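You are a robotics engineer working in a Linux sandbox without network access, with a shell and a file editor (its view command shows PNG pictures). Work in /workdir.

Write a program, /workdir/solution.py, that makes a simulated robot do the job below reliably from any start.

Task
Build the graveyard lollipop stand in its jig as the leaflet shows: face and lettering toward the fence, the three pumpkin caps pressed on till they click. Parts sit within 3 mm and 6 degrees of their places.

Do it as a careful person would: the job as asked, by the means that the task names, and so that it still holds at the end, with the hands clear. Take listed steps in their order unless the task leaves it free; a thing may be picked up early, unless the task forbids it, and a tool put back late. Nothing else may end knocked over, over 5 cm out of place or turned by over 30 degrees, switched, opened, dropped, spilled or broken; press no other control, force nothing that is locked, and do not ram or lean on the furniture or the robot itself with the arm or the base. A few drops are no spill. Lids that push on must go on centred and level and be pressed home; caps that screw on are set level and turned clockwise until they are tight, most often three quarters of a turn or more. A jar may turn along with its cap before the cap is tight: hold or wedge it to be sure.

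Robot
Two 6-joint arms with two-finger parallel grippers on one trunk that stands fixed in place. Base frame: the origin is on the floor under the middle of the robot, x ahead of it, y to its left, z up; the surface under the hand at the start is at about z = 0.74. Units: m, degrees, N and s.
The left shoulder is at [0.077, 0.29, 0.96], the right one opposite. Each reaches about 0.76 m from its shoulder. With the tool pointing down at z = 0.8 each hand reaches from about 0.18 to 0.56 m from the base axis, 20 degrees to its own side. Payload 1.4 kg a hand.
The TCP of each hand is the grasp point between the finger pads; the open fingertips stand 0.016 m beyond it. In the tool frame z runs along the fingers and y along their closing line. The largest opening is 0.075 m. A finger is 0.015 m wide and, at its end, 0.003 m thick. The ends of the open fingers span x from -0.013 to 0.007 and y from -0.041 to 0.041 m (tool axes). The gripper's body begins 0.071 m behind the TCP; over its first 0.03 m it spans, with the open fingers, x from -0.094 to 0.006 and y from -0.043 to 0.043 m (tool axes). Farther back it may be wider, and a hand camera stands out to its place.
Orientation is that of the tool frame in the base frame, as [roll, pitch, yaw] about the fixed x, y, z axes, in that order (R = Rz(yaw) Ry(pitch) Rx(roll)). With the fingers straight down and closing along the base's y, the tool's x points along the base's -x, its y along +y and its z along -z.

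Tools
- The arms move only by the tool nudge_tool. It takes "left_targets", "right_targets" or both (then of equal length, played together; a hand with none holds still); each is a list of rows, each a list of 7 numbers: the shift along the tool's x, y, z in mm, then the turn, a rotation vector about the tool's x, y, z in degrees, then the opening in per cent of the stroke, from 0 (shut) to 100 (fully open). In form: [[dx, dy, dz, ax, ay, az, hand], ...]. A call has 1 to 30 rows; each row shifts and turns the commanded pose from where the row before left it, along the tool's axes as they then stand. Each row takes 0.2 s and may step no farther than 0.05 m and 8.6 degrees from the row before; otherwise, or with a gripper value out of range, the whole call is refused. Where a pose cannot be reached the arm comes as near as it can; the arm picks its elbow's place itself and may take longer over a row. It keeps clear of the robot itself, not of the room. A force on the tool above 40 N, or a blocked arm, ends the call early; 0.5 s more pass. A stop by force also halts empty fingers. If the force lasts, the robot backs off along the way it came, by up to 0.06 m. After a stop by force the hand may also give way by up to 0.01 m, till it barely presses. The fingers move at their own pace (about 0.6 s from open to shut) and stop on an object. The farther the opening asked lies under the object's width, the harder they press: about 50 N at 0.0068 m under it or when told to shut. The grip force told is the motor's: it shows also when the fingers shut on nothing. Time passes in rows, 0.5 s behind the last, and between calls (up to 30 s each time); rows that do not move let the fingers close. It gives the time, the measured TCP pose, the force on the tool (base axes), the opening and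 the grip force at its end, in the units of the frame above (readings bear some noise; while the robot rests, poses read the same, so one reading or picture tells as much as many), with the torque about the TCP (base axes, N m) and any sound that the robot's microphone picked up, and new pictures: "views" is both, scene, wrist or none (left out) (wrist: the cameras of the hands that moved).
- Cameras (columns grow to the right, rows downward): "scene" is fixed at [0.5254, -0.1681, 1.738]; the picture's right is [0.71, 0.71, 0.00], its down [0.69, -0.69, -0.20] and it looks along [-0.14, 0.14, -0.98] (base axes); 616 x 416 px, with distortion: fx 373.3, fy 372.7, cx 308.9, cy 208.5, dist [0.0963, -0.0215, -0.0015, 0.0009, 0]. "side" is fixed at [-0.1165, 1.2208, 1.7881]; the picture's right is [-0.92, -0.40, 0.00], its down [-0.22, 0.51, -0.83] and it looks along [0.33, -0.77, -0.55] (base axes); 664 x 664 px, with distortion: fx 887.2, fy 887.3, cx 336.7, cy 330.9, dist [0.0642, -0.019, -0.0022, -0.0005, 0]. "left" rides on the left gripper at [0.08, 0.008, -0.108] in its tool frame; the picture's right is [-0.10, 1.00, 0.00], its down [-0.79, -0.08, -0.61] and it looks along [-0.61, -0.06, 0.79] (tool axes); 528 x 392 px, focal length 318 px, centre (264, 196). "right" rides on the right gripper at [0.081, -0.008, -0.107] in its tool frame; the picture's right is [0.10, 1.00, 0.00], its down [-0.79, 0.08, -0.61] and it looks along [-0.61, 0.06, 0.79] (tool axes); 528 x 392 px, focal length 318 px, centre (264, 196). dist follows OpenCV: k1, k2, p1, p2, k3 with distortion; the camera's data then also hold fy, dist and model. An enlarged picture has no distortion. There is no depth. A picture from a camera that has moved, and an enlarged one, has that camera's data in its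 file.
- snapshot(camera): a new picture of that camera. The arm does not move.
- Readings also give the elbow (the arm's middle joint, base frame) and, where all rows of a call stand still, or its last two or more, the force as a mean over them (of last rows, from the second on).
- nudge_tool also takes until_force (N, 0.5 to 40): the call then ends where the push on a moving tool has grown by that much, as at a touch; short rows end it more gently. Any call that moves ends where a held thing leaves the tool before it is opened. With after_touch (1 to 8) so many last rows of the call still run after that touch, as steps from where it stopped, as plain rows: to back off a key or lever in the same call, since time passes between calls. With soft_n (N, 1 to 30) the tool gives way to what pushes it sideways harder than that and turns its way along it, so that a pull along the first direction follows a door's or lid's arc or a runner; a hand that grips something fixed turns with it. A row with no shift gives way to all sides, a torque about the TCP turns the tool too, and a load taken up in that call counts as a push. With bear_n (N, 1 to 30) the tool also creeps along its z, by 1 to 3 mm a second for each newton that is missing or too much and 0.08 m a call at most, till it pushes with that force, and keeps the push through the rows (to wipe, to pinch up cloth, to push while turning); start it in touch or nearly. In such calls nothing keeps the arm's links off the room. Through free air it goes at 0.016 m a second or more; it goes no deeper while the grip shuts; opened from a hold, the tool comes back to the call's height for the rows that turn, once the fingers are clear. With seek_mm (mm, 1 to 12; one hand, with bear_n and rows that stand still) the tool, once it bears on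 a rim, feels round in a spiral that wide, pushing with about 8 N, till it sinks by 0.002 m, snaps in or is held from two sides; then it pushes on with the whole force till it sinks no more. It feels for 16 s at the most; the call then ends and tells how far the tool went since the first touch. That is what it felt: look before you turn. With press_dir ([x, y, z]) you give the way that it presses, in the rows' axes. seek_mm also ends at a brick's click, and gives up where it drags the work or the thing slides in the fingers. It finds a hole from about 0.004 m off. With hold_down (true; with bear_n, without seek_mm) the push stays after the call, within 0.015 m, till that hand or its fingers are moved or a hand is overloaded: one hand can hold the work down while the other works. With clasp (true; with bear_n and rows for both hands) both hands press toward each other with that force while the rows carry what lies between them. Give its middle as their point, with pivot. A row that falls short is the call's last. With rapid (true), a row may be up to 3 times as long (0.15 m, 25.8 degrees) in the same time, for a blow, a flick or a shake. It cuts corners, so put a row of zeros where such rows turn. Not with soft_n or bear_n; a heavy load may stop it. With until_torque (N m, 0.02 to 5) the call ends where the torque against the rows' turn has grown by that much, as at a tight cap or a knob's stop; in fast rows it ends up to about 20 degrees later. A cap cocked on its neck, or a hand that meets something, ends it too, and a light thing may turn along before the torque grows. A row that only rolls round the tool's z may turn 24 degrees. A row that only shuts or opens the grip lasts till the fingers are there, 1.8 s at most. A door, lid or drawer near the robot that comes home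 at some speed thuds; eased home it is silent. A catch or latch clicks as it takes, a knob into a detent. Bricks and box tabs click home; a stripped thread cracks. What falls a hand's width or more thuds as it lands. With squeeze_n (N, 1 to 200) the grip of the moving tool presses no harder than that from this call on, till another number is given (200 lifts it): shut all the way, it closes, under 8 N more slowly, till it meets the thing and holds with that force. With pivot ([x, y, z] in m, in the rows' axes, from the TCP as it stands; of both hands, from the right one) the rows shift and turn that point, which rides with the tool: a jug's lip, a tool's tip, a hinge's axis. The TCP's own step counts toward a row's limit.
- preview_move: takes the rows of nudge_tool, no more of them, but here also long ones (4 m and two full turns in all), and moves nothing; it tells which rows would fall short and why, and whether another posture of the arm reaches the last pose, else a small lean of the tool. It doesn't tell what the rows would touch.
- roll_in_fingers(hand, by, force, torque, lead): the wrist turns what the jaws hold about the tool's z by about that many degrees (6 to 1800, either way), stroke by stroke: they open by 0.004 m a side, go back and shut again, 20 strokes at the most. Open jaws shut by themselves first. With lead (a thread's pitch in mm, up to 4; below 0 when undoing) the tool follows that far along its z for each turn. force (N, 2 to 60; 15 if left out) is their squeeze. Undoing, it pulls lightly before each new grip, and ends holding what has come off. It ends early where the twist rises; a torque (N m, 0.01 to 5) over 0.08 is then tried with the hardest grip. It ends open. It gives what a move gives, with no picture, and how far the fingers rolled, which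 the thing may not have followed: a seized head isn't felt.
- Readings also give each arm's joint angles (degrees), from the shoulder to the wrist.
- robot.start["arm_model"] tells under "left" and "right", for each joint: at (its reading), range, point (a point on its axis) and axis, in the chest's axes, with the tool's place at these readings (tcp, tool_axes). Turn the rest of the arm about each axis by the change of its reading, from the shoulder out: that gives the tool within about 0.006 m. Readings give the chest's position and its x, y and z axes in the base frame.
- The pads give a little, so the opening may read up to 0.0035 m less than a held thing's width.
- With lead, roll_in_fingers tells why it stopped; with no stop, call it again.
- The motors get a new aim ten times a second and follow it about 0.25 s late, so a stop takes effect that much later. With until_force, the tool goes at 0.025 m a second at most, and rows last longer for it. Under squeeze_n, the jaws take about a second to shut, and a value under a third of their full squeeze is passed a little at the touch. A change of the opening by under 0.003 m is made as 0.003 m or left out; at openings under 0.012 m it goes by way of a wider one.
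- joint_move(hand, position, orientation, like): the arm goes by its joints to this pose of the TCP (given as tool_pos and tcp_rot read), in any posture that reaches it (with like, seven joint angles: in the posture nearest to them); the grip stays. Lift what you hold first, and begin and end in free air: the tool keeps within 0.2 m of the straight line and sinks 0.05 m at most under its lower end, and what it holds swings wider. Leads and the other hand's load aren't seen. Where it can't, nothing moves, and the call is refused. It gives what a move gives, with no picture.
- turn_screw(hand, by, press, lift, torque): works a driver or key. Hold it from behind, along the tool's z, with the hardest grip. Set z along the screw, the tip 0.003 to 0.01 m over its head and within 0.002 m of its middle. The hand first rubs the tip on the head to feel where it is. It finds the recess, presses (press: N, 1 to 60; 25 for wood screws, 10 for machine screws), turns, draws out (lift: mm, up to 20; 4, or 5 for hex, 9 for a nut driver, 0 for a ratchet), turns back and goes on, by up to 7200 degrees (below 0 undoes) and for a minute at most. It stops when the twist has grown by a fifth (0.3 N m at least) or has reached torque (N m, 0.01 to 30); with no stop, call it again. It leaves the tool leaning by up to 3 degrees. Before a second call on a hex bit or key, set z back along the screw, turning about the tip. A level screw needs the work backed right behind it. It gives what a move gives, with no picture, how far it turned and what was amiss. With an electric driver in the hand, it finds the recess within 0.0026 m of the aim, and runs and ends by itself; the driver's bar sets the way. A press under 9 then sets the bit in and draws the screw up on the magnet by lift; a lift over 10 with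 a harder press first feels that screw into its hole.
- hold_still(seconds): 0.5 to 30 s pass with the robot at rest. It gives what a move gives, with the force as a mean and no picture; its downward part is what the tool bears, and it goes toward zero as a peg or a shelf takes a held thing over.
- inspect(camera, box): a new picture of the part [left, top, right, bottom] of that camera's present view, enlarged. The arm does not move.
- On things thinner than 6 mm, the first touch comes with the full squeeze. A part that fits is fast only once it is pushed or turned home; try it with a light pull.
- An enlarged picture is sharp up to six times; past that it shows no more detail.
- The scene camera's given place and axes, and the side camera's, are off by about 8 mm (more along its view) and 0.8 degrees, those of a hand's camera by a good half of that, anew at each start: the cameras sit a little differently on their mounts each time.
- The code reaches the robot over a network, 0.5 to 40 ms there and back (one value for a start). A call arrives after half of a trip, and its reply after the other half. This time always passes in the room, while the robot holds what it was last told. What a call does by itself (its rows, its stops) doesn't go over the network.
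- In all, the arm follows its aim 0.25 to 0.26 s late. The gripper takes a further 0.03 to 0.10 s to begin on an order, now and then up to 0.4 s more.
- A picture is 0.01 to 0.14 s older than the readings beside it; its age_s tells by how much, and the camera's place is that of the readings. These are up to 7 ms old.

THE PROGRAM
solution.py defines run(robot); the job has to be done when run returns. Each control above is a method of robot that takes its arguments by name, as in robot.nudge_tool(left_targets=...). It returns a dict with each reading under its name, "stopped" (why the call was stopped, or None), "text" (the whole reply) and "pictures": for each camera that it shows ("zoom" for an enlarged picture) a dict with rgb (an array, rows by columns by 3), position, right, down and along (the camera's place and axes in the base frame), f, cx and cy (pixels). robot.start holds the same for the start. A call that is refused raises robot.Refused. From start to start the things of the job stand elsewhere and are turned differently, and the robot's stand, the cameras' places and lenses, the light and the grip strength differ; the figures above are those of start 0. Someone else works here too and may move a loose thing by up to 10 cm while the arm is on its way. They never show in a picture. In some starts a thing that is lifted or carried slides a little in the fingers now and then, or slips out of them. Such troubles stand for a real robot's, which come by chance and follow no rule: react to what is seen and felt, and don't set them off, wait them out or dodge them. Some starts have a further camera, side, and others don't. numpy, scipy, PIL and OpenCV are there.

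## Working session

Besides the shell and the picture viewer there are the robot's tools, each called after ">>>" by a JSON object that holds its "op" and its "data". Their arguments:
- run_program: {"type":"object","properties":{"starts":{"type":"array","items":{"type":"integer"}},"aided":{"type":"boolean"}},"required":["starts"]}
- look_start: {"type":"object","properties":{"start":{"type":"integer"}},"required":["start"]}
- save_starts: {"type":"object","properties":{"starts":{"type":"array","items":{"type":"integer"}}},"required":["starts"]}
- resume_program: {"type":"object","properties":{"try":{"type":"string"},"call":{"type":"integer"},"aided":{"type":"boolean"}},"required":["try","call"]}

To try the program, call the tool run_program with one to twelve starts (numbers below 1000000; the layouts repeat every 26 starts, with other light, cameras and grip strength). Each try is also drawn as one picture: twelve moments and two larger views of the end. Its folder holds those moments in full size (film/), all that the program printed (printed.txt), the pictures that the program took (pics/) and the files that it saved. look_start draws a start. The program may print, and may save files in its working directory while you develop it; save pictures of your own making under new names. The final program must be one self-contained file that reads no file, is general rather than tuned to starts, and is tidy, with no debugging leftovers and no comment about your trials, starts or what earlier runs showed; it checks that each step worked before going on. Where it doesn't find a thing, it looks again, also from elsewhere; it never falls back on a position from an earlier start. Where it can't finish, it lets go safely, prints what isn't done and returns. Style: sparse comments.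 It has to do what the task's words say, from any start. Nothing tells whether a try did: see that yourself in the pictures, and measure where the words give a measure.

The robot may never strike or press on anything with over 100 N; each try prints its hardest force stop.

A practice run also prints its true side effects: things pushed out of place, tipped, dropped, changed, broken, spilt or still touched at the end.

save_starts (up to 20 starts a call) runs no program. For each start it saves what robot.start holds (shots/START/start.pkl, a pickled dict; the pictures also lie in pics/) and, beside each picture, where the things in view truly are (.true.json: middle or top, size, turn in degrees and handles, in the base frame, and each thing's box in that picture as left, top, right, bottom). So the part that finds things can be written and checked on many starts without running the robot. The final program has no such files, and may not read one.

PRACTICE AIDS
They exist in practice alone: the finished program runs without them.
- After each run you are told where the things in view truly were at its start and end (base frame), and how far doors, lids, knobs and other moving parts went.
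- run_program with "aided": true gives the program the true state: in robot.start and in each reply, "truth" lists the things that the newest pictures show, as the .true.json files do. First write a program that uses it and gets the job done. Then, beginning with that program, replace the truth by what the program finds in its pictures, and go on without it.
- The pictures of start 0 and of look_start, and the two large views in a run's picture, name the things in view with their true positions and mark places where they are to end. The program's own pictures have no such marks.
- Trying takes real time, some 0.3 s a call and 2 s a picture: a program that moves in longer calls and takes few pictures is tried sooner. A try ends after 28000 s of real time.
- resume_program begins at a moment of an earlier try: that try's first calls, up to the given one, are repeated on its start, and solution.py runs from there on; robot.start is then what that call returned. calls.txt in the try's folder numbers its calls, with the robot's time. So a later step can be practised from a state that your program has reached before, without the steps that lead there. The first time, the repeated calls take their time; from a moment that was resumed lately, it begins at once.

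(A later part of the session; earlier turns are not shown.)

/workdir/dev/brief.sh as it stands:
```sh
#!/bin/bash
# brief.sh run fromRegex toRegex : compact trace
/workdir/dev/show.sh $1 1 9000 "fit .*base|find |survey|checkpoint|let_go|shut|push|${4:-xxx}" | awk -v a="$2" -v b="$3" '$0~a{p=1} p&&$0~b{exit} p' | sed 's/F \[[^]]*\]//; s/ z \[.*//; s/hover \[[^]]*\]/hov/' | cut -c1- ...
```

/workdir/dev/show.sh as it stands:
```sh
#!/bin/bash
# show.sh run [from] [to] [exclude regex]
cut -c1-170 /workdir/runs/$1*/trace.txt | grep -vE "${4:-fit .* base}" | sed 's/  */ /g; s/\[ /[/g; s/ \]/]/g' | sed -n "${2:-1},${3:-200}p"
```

>>> {"op": "run_program", "data": {"starts": [27,28,30,33,3,11,13,14]}}

```text
start 27: the program ran to its end; ended at 2970 s after 1513 calls; force stops 0; side effects: none; picture: runs/032_start27/film.png
truly, at the start (base frame, m): pegged tree half middle [0.452, -0.39, 0.816], turned -87.0 degrees; forked tree half middle [0.52, -0.386, 0.817], turned -87.0 degrees; round gravestone middle [0.314, -0.439, 0.782], turned -87.0 degrees; cross gravestone middle [0.384, -0.434, 0.788], turned -87.0 degrees; pointed gravestone middle [0.31, -0.359, 0.786], turned -87.0 degrees; plywood ghost middle [0.379, -0.355, 0.796], turned -87.0 degrees; fence post middle [0.269, -0.121, 0.768], turned -66.0 degrees; fence post middle [0.603, -0.067, 0.768], turned -179.0 degrees; fence post middle [0.624, -0.156, 0.768], turned 122.0 degrees; fence rail middle [0.349, -0.167, 0.756], turned -76.0 degrees; yellow ball lollipop middle [0.613, 0.104, 0.748], turned -101.0 degrees; purple ball lollipop middle [0.25, 0.193, 0.748], turned 70.0 degrees; red ball lollipop middle [0.337, 0.003, 0.748], turned 98.0 degrees; pumpkin cap middle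 [0.379, 0.174, 0.771], turned -90.0 degrees; pumpkin cap middle [0.444, 0.174, 0.771], turned -90.0 degrees; pumpkin cap middle [0.509, 0.174, 0.771], turned -90.0 degrees
truly, at the end (base frame, m): pegged tree half middle [0.521, -0.226, 0.824], turned 90.0 degrees; forked tree half middle [0.522, -0.226, 0.839], turned -180.0 degrees; round gravestone middle [0.499, -0.037, 0.79], turned -90.0 degrees; cross gravestone middle [0.499, -0.095, 0.796], turned -90.0 degrees; pointed gravestone middle [0.499, -0.153, 0.794], turned -90.0 degrees; plywood ghost middle [0.551, -0.153, 0.804], turned -90.0 degrees; fence post middle [0.449, -0.135, 0.781], turned -32.0 degrees; fence post middle [0.449, -0.24, 0.781], turned 82.0 degrees; fence post middle [0.449, -0.03, 0.781], turned 96.0 degrees; fence rail middle [0.449, -0.135, 0.794], turned -90.0 degrees; yellow ball lollipop middle [0.548, -0.025, 0.799], turned 103.0 degrees; purple ball lollipop middle [0.551, -0.061, 0.799], turned 104.0 degrees; red ball lollipop middle [0.551, -0.1, 0.799], turned -16.0 degrees; pumpkin cap middle [0.449, -0.24, 0.811], turned -1.0 degrees; pumpkin cap middle [0.449, -0.03, 0.811], turned 178.0 degrees; pumpkin cap middle [0.449, -0.135, 0.811], turned -166.0 degrees
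The stand is built.
calls 1513 real 3155 in calls 2505

start 28: the program ran to its end; ended at 4322 s after 2180 calls; force stops 0; side effects: none; picture: runs/032_start28/film.png
truly, at the start (base frame, m): pegged tree half middle [0.565, -0.381, 0.816], turned -93.0 degrees; forked tree half middle [0.633, -0.384, 0.817], turned -93.0 degrees; round gravestone middle [0.423, -0.414, 0.782], turned -93.0 degrees; cross gravestone middle [0.493, -0.417, 0.788], turned -93.0 degrees; pointed gravestone middle [0.427, -0.334, 0.786], turned -93.0 degrees; plywood ghost middle [0.497, -0.338, 0.796], turned -93.0 degrees; fence post middle [0.638, 0.163, 0.768], turned -25.0 degrees; fence post middle [0.727, 0.242, 0.768], turned 159.0 degrees; fence post middle [0.681, 0.228, 0.768], turned 67.0 degrees; fence rail middle [0.428, -0.106, 0.756], turned -94.0 degrees; yellow ball lollipop middle [0.684, 0.075, 0.748], turned -36.0 degrees; purple ball lollipop middle [0.315, 0.151, 0.748], turned -125.0 degrees; red ball lollipop middle [0.369, -0.221, 0.748], turned -178.0 degrees; pumpkin cap middle [0.429, 0.224, 0.771], turned -90.0 degrees; pumpkin cap middle [0.494, 0.224, 0.771], turned -90.0 degrees; pumpkin cap middle [0.559, 0.224, 0.771], turned -90.0 degrees
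truly, at the end (base frame, m): pegged tree half middle [0.572, -0.175, 0.824], turned 91.0 degrees; forked tree half middle [0.572, -0.175, 0.839], turned -179.0 degrees; round gravestone middle [0.549, 0.014, 0.79], turned -90.0 degrees; cross gravestone middle [0.549, -0.045, 0.796], turned -90.0 degrees; pointed gravestone middle [0.55, -0.102, 0.794], turned -91.0 degrees; plywood ghost middle [0.602, -0.103, 0.804], turned -90.0 degrees; fence post middle [0.499, -0.19, 0.781], turned -81.0 degrees; fence post middle [0.499, 0.02, 0.781], turned 116.0 degrees; fence post middle [0.5, -0.085, 0.781], turned 5.0 degrees; fence rail middle [0.499, -0.084, 0.794], turned -90.0 degrees; yellow ball lollipop middle [0.601, 0.028, 0.799], turned -137.0 degrees; purple ball lollipop middle [0.6, -0.013, 0.799], turned 107.0 degrees; red ball lollipop middle [0.598, -0.049, 0.799], turned 145.0 degrees; pumpkin cap middle [0.499, -0.19, 0.811], turned -102.0 degrees; pumpkin cap middle [0.5, -0.085, 0.811], turned 173.0 degrees; pumpkin cap middle [0.499, 0.02, 0.811], turned -104.0 degrees
yellow: the right arm was stopped: stopped in row 7 (right hand): the held thing left the tool; the commanded pose is now the measured one
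purple: the place of the purple is out of reach
red: the place of the red is out of reach
purple: no way to take the purple
purple: no way to take the purple
purple: the right arm was stopped: stopped in row 3 (right hand): the held thing left the tool; the commanded pose is now the measured one
purple: the arm fell short
The stand is built.
calls 2180 real 4450 in calls 3526

start 30: the program ran to its end; ended at 4121 s after 2095 calls; force stops 0; side effects: none; picture: runs/032_start30/film.png
truly, at the start (base frame, m): pegged tree half middle [0.616, -0.364, 0.816], turned -93.0 degrees; forked tree half middle [0.684, -0.367, 0.817], turned -93.0 degrees; round gravestone middle [0.475, -0.397, 0.782], turned -93.0 degrees; cross gravestone middle [0.545, -0.4, 0.788], turned -93.0 degrees; pointed gravestone middle [0.478, -0.317, 0.786], turned -93.0 degrees; plywood ghost middle [0.548, -0.321, 0.796], turned -93.0 degrees; fence post middle [0.42, -0.113, 0.768], turned 100.0 degrees; fence post middle [0.369, -0.055, 0.768], turned -16.0 degrees; fence post middle [0.736, 0.014, 0.768], turned -140.0 degrees; fence rail middle [0.48, -0.094, 0.756], turned -88.0 degrees; yellow ball lollipop middle [0.332, 0.049, 0.748], turned 67.0 degrees; purple ball lollipop middle [0.761, 0.187, 0.748], turned 40.0 degrees; red ball lollipop middle [0.429, 0.037, 0.748], turned -146.0 degrees; pumpkin cap middle [0.479, 0.224, 0.771], turned -90.0 degrees; pumpkin cap middle [0.544, 0.224, 0.771], turned -90.0 degrees; pumpkin cap middle [0.609, 0.224, 0.771], turned -90.0 degrees
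truly, at the end (base frame, m): pegged tree half middle [0.622, -0.175, 0.824], turned -90.0 degrees; forked tree half middle [0.622, -0.176, 0.839], turned 0.0 degrees; round gravestone middle [0.6, 0.013, 0.79], turned -90.0 degrees; cross gravestone middle [0.6, -0.045, 0.796], turned -90.0 degrees; pointed gravestone middle [0.6, -0.103, 0.794], turned -91.0 degrees; plywood ghost middle [0.651, -0.103, 0.804], turned -90.0 degrees; fence post middle [0.55, -0.19, 0.781], turned 27.0 degrees; fence post middle [0.55, -0.085, 0.781], turned -76.0 degrees; fence post middle [0.55, 0.02, 0.781], turned 125.0 degrees; fence rail middle [0.55, -0.085, 0.794], turned -90.0 degrees; yellow ball lollipop middle [0.652, 0.027, 0.799], turned 55.0 degrees; purple ball lollipop middle [0.649, -0.01, 0.799], turned -61.0 degrees; red ball lollipop middle [0.649, -0.048, 0.799], turned 58.0 degrees; pumpkin cap middle [0.55, -0.19, 0.811], turned 46.0 degrees; pumpkin cap middle [0.55, 0.02, 0.811], turned 114.0 degrees; pumpkin cap middle [0.55, -0.085, 0.811], turned -174.0 degrees
post: no proper hold of the post
post: no proper hold of the post
The stand is built.
calls 2095 real 4195 in calls 3403

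start 33: the program ran to its end; ended at 3867 s after 1976 calls; force stops 0; side effects: none; picture: runs/032_start33/film.png
truly, at the start (base frame, m): pegged tree half middle [0.53, -0.331, 0.816], turned -97.0 degrees; forked tree half middle [0.598, -0.339, 0.817], turned -97.0 degrees; round gravestone middle [0.386, -0.353, 0.782], turned -97.0 degrees; cross gravestone middle [0.456, -0.362, 0.788], turned -97.0 degrees; pointed gravestone middle [0.396, -0.274, 0.786], turned -97.0 degrees; plywood ghost middle [0.465, -0.282, 0.796], turned -97.0 degrees; fence post middle [0.6, 0.181, 0.768], turned 179.0 degrees; fence post middle [0.359, 0.124, 0.768], turned 20.0 degrees; fence post middle [0.689, 0.038, 0.768], turned 138.0 degrees; fence rail middle [0.424, -0.083, 0.756], turned -89.0 degrees; yellow ball lollipop middle [0.621, 0.096, 0.748], turned 116.0 degrees; purple ball lollipop middle [0.66, 0.187, 0.748], turned -64.0 degrees; red ball lollipop middle [0.329, 0.037, 0.748], turned 45.0 degrees; pumpkin cap middle [0.429, 0.224, 0.771], turned -90.0 degrees; pumpkin cap middle [0.494, 0.224, 0.771], turned -90.0 degrees; pumpkin cap middle [0.559, 0.224, 0.771], turned -90.0 degrees
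truly, at the end (base frame, m): pegged tree half middle [0.571, -0.176, 0.824], turned -89.0 degrees; forked tree half middle [0.571, -0.176, 0.839], turned 0.0 degrees; round gravestone middle [0.549, 0.012, 0.79], turned -90.0 degrees; cross gravestone middle [0.549, -0.045, 0.796], turned -90.0 degrees; pointed gravestone middle [0.549, -0.103, 0.794], turned -90.0 degrees; plywood ghost middle [0.601, -0.103, 0.804], turned -89.0 degrees; fence post middle [0.499, 0.019, 0.781], turned -77.0 degrees; fence post middle [0.499, -0.191, 0.781], turned 4.0 degrees; fence post middle [0.499, -0.086, 0.781], turned 137.0 degrees; fence rail middle [0.499, -0.086, 0.794], turned -90.0 degrees; yellow ball lollipop middle [0.602, 0.026, 0.799], turned -144.0 degrees; purple ball lollipop middle [0.601, -0.014, 0.799], turned -2.0 degrees; red ball lollipop middle [0.603, -0.048, 0.799], turned 88.0 degrees; pumpkin cap middle [0.499, -0.191, 0.811], turned -83.0 degrees; pumpkin cap middle [0.499, -0.086, 0.811], turned -144.0 degrees; pumpkin cap middle [0.499, 0.019, 0.811], turned 98.0 degrees
The stand is built.
calls 1976 real 4240 in calls 3421

start 3: the program ran to its end; ended at 4363 s after 2267 calls; force stops 0; side effects: none; picture: runs/032_start3/film.png
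truly, at the start (base frame, m): pegged tree half middle [0.56, -0.38, 0.816], turned -88.0 degrees; forked tree half middle [0.628, -0.378, 0.817], turned -88.0 degrees; round gravestone middle [0.421, -0.423, 0.782], turned -88.0 degrees; cross gravestone middle [0.491, -0.422, 0.788], turned -88.0 degrees; pointed gravestone middle [0.419, -0.344, 0.786], turned -88.0 degrees; plywood ghost middle [0.489, -0.342, 0.796], turned -88.0 degrees; fence post middle [0.263, 0.248, 0.768], turned -112.0 degrees; fence post middle [0.733, 0.091, 0.768], turned -108.0 degrees; fence post middle [0.712, 0.194, 0.768], turned 66.0 degrees; fence rail middle [0.436, -0.118, 0.756], turned -89.0 degrees; yellow ball lollipop middle [0.389, -0.044, 0.748], turned -42.0 degrees; purple ball lollipop middle [0.308, -0.171, 0.748], turned -94.0 degrees; red ball lollipop middle [0.363, -0.102, 0.748], turned 108.0 degrees; pumpkin cap middle [0.391, 0.209, 0.771], turned -88.0 degrees; pumpkin cap middle [0.455, 0.211, 0.771], turned -88.0 degrees; pumpkin cap middle [0.52, 0.213, 0.771], turned -88.0 degrees
truly, at the end (base frame, m): pegged tree half middle [0.571, -0.175, 0.824], turned 90.0 degrees; forked tree half middle [0.571, -0.176, 0.839], turned 180.0 degrees; round gravestone middle [0.549, 0.013, 0.79], turned -90.0 degrees; cross gravestone middle [0.549, -0.045, 0.796], turned -90.0 degrees; pointed gravestone middle [0.549, -0.103, 0.794], turned -91.0 degrees; plywood ghost middle [0.601, -0.103, 0.804], turned -90.0 degrees; fence post middle [0.499, -0.189, 0.781], turned -146.0 degrees; fence post middle [0.499, 0.021, 0.781], turned -102.0 degrees; fence post middle [0.499, -0.084, 0.781], turned 33.0 degrees; fence rail middle [0.499, -0.084, 0.794],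 turned -90.0 degrees; yellow ball lollipop middle [0.598, 0.03, 0.799], turned -56.0 degrees; purple ball lollipop middle [0.6, -0.011, 0.799], turned 165.0 degrees; red ball lollipop middle [0.601, -0.046, 0.799], turned -61.0 degrees; pumpkin cap middle [0.499, -0.189, 0.811], turned -69.0 degrees; pumpkin cap middle [0.499, -0.084, 0.811], turned 127.0 degrees; pumpkin cap middle [0.499, 0.021, 0.811], turned 98.0 degrees
red: the red is not where it seemed to be
red: the red is nowhere to be seen
The stand is built.
calls 2267 real 4532 in calls 3710

start 11: the program ran to its end; ended at 3171 s after 1641 calls; force stops 0; side effects: none; picture: runs/032_start11/film.png
truly, at the start (base frame, m): pegged tree half middle [0.525, -0.378, 0.816], turned -104.0 degrees; forked tree half middle [0.591, -0.394, 0.817], turned -104.0 degrees; round gravestone middle [0.379, -0.381, 0.782], turned -104.0 degrees; cross gravestone middle [0.447, -0.399, 0.788], turned -104.0 degrees; pointed gravestone middle [0.399, -0.304, 0.786], turned -104.0 degrees; plywood ghost middle [0.467, -0.321, 0.796], turned -104.0 degrees; fence post middle [0.631, 0.079, 0.768], turned 56.0 degrees; fence post middle [0.315, 0.023, 0.768], turned -134.0 degrees; fence post middle [0.608, 0.146, 0.768], turned -122.0 degrees; fence rail middle [0.362, -0.086, 0.756], turned -95.0 degrees; yellow ball lollipop middle [0.206, 0.158, 0.748], turned -61.0 degrees; purple ball lollipop middle [0.344, 0.078, 0.748], turned 85.0 degrees; red ball lollipop middle [0.599, 0.047, 0.763], turned 51.0 degrees; pumpkin cap middle [0.379, 0.224, 0.771], turned -90.0 degrees; pumpkin cap middle [0.444, 0.224, 0.771], turned -90.0 degrees; pumpkin cap middle [0.509, 0.224, 0.771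], turned -90.0 degrees
truly, at the end (base frame, m): pegged tree half middle [0.521, -0.175, 0.824], turned -90.0 degrees; forked tree half middle [0.522, -0.174, 0.839], turned -1.0 degrees; round gravestone middle [0.5, 0.013, 0.79], turned -90.0 degrees; cross gravestone middle [0.5, -0.045, 0.796], turned -91.0 degrees; pointed gravestone middle [0.5, -0.103, 0.794], turned -90.0 degrees; plywood ghost middle [0.551, -0.103, 0.804], turned -90.0 degrees; fence post middle [0.45, 0.021, 0.781], turned 56.0 degrees; fence post middle [0.449, -0.189, 0.781], turned 123.0 degrees; fence post middle [0.45, -0.084, 0.781], turned -149.0 degrees; fence rail middle [0.449, -0.084, 0.794], turned -90.0 degrees; yellow ball lollipop middle [0.552, 0.027, 0.799], turned -134.0 degrees; purple ball lollipop middle [0.551, -0.011, 0.799], turned 119.0 degrees; red ball lollipop middle [0.553, -0.05, 0.8], turned -126.0 degrees; pumpkin cap middle [0.449, -0.189, 0.811], turned -130.0 degrees; pumpkin cap middle [0.45, 0.021, 0.811], turned 7.0 degrees; pumpkin cap middle [0.45, -0.084, 0.811], turned 128.0 degrees
red: the place of the red is out of reach
The stand is built.
calls 1641 real 3283 in calls 2597

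start 13: the program ran to its end; ended at 3158 s after 1622 calls; force stops 0; side effects: none; picture: runs/032_start13/film.png
truly, at the start (base frame, m): pegged tree half middle [0.546, -0.364, 0.816], turned -97.0 degrees; forked tree half middle [0.614, -0.372, 0.817], turned -97.0 degrees; round gravestone middle [0.402, -0.386, 0.782], turned -97.0 degrees; cross gravestone middle [0.472, -0.395, 0.788], turned -97.0 degrees; pointed gravestone middle [0.412, -0.307, 0.786], turned -97.0 degrees; plywood ghost middle [0.481, -0.315, 0.796], turned -97.0 degrees; fence post middle [0.431, 0.029, 0.768], turned -167.0 degrees; fence post middle [0.44, 0.157, 0.768], turned 84.0 degrees; fence post middle [0.728, 0.194, 0.768], turned -150.0 degrees; fence rail middle [0.473, -0.085, 0.756], turned -90.0 degrees; yellow ball lollipop middle [0.301, 0.052, 0.748], turned 134.0 degrees; purple ball lollipop middle [0.718, -0.052, 0.752], turned 50.0 degrees; red ball lollipop middle [0.382, -0.087, 0.748], turned -110.0 degrees; pumpkin cap middle [0.524, 0.214, 0.771], turned -90.0 degrees; pumpkin cap middle [0.589, 0.214, 0.771], turned -90.0 degrees; pumpkin cap middle [0.654, 0.214, 0.771], turned -90.0 degrees
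truly, at the end (base frame, m): pegged tree half middle [0.622, -0.174, 0.824], turned -89.0 degrees; forked tree half middle [0.622, -0.174, 0.839], turned -179.0 degrees; round gravestone middle [0.599, 0.013, 0.79], turned -90.0 degrees; cross gravestone middle [0.599, -0.045, 0.796], turned -90.0 degrees; pointed gravestone middle [0.6, -0.103, 0.794], turned -90.0 degrees; plywood ghost middle [0.652, -0.102, 0.804], turned -90.0 degrees; fence post middle [0.55, -0.19, 0.781], turned -147.0 degrees; fence post middle [0.55, -0.085, 0.781], turned 75.0 degrees; fence post middle [0.549, 0.02, 0.781], turned 168.0 degrees; fence rail middle [0.549, -0.085, 0.794], turned -90.0 degrees; yellow ball lollipop middle [0.651, 0.027, 0.799], turned 59.0 degrees; purple ball lollipop middle [0.652, -0.013, 0.799], turned 83.0 degrees; red ball lollipop middle [0.649, -0.051, 0.799], turned 121.0 degrees; pumpkin cap middle [0.549, 0.02, 0.811], turned 111.0 degrees; pumpkin cap middle [0.55, -0.085, 0.811], turned 175.0 degrees; pumpkin cap middle [0.55, -0.19, 0.811], turned 69.0 degrees
The stand is built.
calls 1622 real 3405 in calls 2758

start 14: the program ran to its end; ended at 3705 s after 1916 calls; force stops 0; side effects: none; picture: runs/032_start14/film.png
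truly, at the start (base frame, m): pegged tree half middle [0.587, -0.34, 0.816], turned -74.0 degrees; forked tree half middle [0.652, -0.32, 0.817], turned -74.0 degrees; round gravestone middle [0.464, -0.418, 0.782], turned -74.0 degrees; cross gravestone middle [0.531, -0.398, 0.788], turned -74.0 degrees; pointed gravestone middle [0.441, -0.341, 0.786], turned -74.0 degrees; plywood ghost middle [0.508, -0.321, 0.796], turned -74.0 degrees; fence post middle [0.467, 0.177, 0.748], turned -113.0 degrees; fence post middle [0.418, -0.015, 0.768], turned 166.0 degrees; fence post middle [0.462, 0.063, 0.768], turned -90.0 degrees; fence rail middle [0.479, -0.099, 0.756], turned -95.0 degrees; yellow ball lollipop middle [0.361, 0.195, 0.748], turned 68.0 degrees; purple ball lollipop middle [0.366, 0.073, 0.748], turned 67.0 degrees; red ball lollipop middle [0.346, -0.062, 0.748], turned 87.0 degrees; pumpkin cap middle [0.563, 0.236, 0.771], turned -109.0 degrees; pumpkin cap middle [0.624, 0.214, 0.771], turned -109.0 degrees; pumpkin cap middle [0.685, 0.193, 0.771], turned -109.0 degrees
truly, at the end (base frame, m): pegged tree half middle [0.621, -0.174, 0.824], turned -89.0 degrees; forked tree half middle [0.622, -0.174, 0.839], turned 1.0 degrees; round gravestone middle [0.599, 0.013, 0.79], turned -90.0 degrees; cross gravestone middle [0.599, -0.045, 0.796], turned -90.0 degrees; pointed gravestone middle [0.599, -0.103, 0.794], turned -90.0 degrees; plywood ghost middle [0.651, -0.103, 0.804], turned -91.0 degrees; fence post middle [0.549, 0.02, 0.781], turned -66.0 degrees; fence post middle [0.549, -0.19, 0.781], turned -179.0 degrees; fence post middle [0.549, -0.085, 0.781], turned -88.0 degrees; fence rail middle [0.514, -0.079, 0.755], turned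 -91.0 degrees; yellow ball lollipop middle [0.652, 0.025, 0.799], turned 47.0 degrees; purple ball lollipop middle [0.65, -0.012, 0.8], turned 105.0 degrees; red ball lollipop middle [0.653, -0.047, 0.799], turned 106.0 degrees; pumpkin cap middle [0.563, 0.236, 0.771], turned -109.0 degrees; pumpkin cap middle [0.624, 0.214, 0.771], turned -109.0 degrees; pumpkin cap middle [0.685, 0.193, 0.771], turned -109.0 degrees
round: no proper hold of the round
rail: the right arm was stopped: stopped in row 5 (right hand): the held thing left the tool; the commanded pose is now the measured one
rail: no way to take the rail
rail: no way to take the rail
rail: no way to take the rail
rail: no way to take the rail
rail: no way to take the rail
rail: no way to take the rail
Not done: rail, cap, cap, cap
calls 1916 real 3732 in calls 2968
```

```bash
cd /workdir && cp solution.py dev/solution_032.py && cp -r src dev/src_032; dev/brief.sh 032_start14 "STEP 12" "xxxx" | cut -c1-160 | head -50
```

```text
 STEP 12 rail
 [1550] review 
355:pe.75  result 0.5 [0.4 0.5 0.1] lean -0.1 -0.1 yaw 1
356:fo.84  result 1.0 [1.4 -0.6 0.1] lean -0.5 0.1 yaw 0
357:ye.96  result 2.9 [0.2 0.7 0.4] lean 1.5 -3.5 yaw -29
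358:pu.98  result 3.0 [0.7 0.2 0.4] lean -3.6 -1.9 yaw 30
359:re.94  result 2.8 [-0.5 0.3 0.2] lean 3.5 0.3 yaw 30
360:gh.70  result 0.5 [0.5 0.5 -0.3] lean -0.1 -0.7 yaw -0
361:ro.95  result 0.3 [-0. 0.3 -0.2] lean 0.0 0.1 yaw 0
362:po.93  result 0.3 [-0. 0.1 0.3] lean -0.1 0.1 yaw -0
363:cr.79  result 0.3 [-0.1 0.2 -0.] lean -0.1 0.0 yaw -0
364:po.90  result 0.3 [0.1 0.3 -0.] lean -0.1 -0.1 yaw 15
365:po.89  result 0.5 [0.4 0.3 0.] lean -0.1 0.1 yaw 15
366:po.91  result 0.2 [0.2 0. -0.1] lean -0.1 0.1 yaw 120
 [1584] confirm 
 [1584] examine purple [45. 71. 70.] tilt 4
367:pu.96  result 4.1 [-0.6 0.9 0.8] lean -3.7 -2.0 yaw 30
 [1602] examine purple [44. 72. 71.] tilt 4
369:pu.94  result 4.1 [-0.5 0.4 1.] lean -3.9 -1.6 yaw 30
 [1612] reseat 
 [1612] pick right purple w26 play 14 tilt 50 at [-0. 0. 90.]
370:pu.97 371:pu.95  lower -5.0 [-0.8 -0.3 -1.2 0.2 -0.1 -0.4]  w 25.6 
374:pu.96  plumb [-0.1 -0.1 0.5] [0.2 -0.4 0.5 -0.2 -0.1 29.9]  w 25.6 
377:pu.97  result 2.0 [-0.3 0.1 0.4] lean -0.9 -2.0 yaw 30
 [1655] examine rail [-123. -15. -12.] tilt 1
379:ra.95 380:ra.84 381:ra.92 382:ra.89 383:ra.94  result 81.7 [-70.5 -13.2 -38.9] lean -0.1 -0.1 yaw -5
 [1664] pick right rail w20 play 14 tilt 30 at [-0. 0. 5.]
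384:ra.00 385:ra.97  [1676] insert right tilt 30 at [0. 1. 6.]
rail: the right arm was stopped: stopped in row 5 (right hand): the held thing left the tool; the co
 [1677] recover 
 [1689] examine rail [-84. 7. -23.] tilt 1
387:ra.96 388:ra.86 389:ra.78 390:ra.64 391:ra.75  result 56.0 [-35.1 6.6 -43.6] lean 9.7 -0.3 yaw 179
 stretched 16.0
rail: no way to take the rail
 [1699] recover 
 [1708] examine rail [-86. 7. -17.] tilt 10
393:ra.99 394:ra.79 395:ra.77 396:ra.70 397:ra.38  result 54.6 [-36.4 6.2 -40.9] lean 9.4 0.0 yaw 179
 stretched 16.0
rail: no way to take the rail
 [1717] recover 
 [1726] examine rail [-88. 6. -14.] tilt 9
399:ra.99 400:ra.71 401:ra.47 402:ra.89 403:ra.48  result 53.8 [-36. 6.1 -40.1] lean 9.4 0.0 yaw 179
 stretched 16.0
rail: no way to take the rail
 [1736] recover 
 [1745] examine rail [-87. 6. -14.] tilt 9
405:ra.98 406:ra.77 407:ra.76 408:ra.51 409:ra.76  result 53.9 [-36.1 6.3 -40.2] lean 10.2 -0.1 yaw 179
 stretched 16.0
rail: no way to take the rail
 [1754] recover 
```

```bash
cd /workdir && for s in 27 28 30 33 3 11 13 14; do echo "== $s"; grep -E "STEP|checkpoint|reseat|confirm|set_down|hand_over|^[a-z]" runs/032_start$s/trace.txt | awk '/STEP/{printf "| %s ",$3} /checkpoint [0-9]/{printf "@%s ",$4} /reseat/{printf "R"} /confirm/{printf "C"} /set_down/{printf "D"} /hand_over/{printf "H"} /^[a-z]+:/{printf "!"}'; echo; done
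```

```text
== 27
D| pegged @149 | forked @218 H| yellow @377 | purple @460 | red @542 | ghost @654 | round @747 | pointed @832 | cross @896 | post @968 | post @1038 | post @1101 | rail @1173 | cap @1266 | cap @1339 | cap @1401 
== 28
D| pegged @153 | forked @217 HH| yellow @354 !| purple @476 HR!| red @681 R!R| ghost @895 CRCR!!!!D| round @1333 | pointed @1402 | cross @1466 | post @1534 | post @1596 | post @1666 | rail @1739 CR| cap @1903 | cap @1979 | cap @2047 CC
== 30
D!!D| pegged @302 | forked @373 HH| yellow @505 | purple @624 H| red @725 | ghost @831 CRRR| round @1158 | pointed @1227 | cross @1294 | post @1362 | post @1427 | post @1492 H| rail @1589 CR| cap @1764 D| cap @1895 | cap @1958 C
== 33
| pegged @93 | forked @158 H| yellow @267 H| purple @370 DR| red @563 | ghost @648 CR| round @807 | pointed @872 | cross @935 | post @1000 | post @1069 | post @1141 H| rail @1246 CRCR| cap @1495 | cap @1571 | cap @1656 RCR
== 3
| pegged @92 | forked @152 H| yellow @273 HRR| purple @496 HR| red @674 H!!RR| ghost @1042 CRRHH| round @1368 | pointed @1461 | cross @1548 | post @1618 | post @1683 | post @1749 | rail @1820 CR| cap @2008 | cap @2079 | cap @2143 C
== 11
D| pegged @150 | forked @211 HH| yellow @333 H| purple @443 H| red @585 R| ghost @721 | round @805 | pointed @869 | cross @933 | post @996 | post @1058 | post @1133 | rail @1197 | cap @1294 | cap @1367 | cap @1440 CR!
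== 13
D| pegged @153 | forked @212 HH| yellow @339 | purple @425 | red @507 | ghost @605 | round @690 | pointed @766 | cross @833 | post @900 | post @971 | post @1048 | rail @1117 CR| cap @1306 D| cap @1431 | cap @1508 
== 14
| pegged @96 | forked @159 HH| yellow @286 RRR| purple @590 | red @679 | ghost @786 CRR| round @1023 H!HH| pointed @1168 | cross @1235 | post @1318 | post @1386 | post @1453 H| rail @1550 CR!!!!!!!!!!!!!!
```

```bash
cd /workdir; wc -l src/*.py; ls runs | tail -20
```

```text
   244 src/10_geom.py
   158 src/20_shapes.py
   314 src/30_vision.py
   107 src/40_room.py
   430 src/50_rig.py
    69 src/55_calibrate.py
    46 src/60_bench.py
   221 src/65_survey.py
   315 src/70_plan.py
   421 src/80_job.py
   343 src/90_run.py
  2668 total
028_start7
029_start3
030_start1
030_start2
030_start4
030_start6
030_start7
030_start8
031_start0
031_start2
031_start4
031_start7
032_start11
032_start13
032_start14
032_start27
032_start28
032_start3
032_start30
032_start33
```

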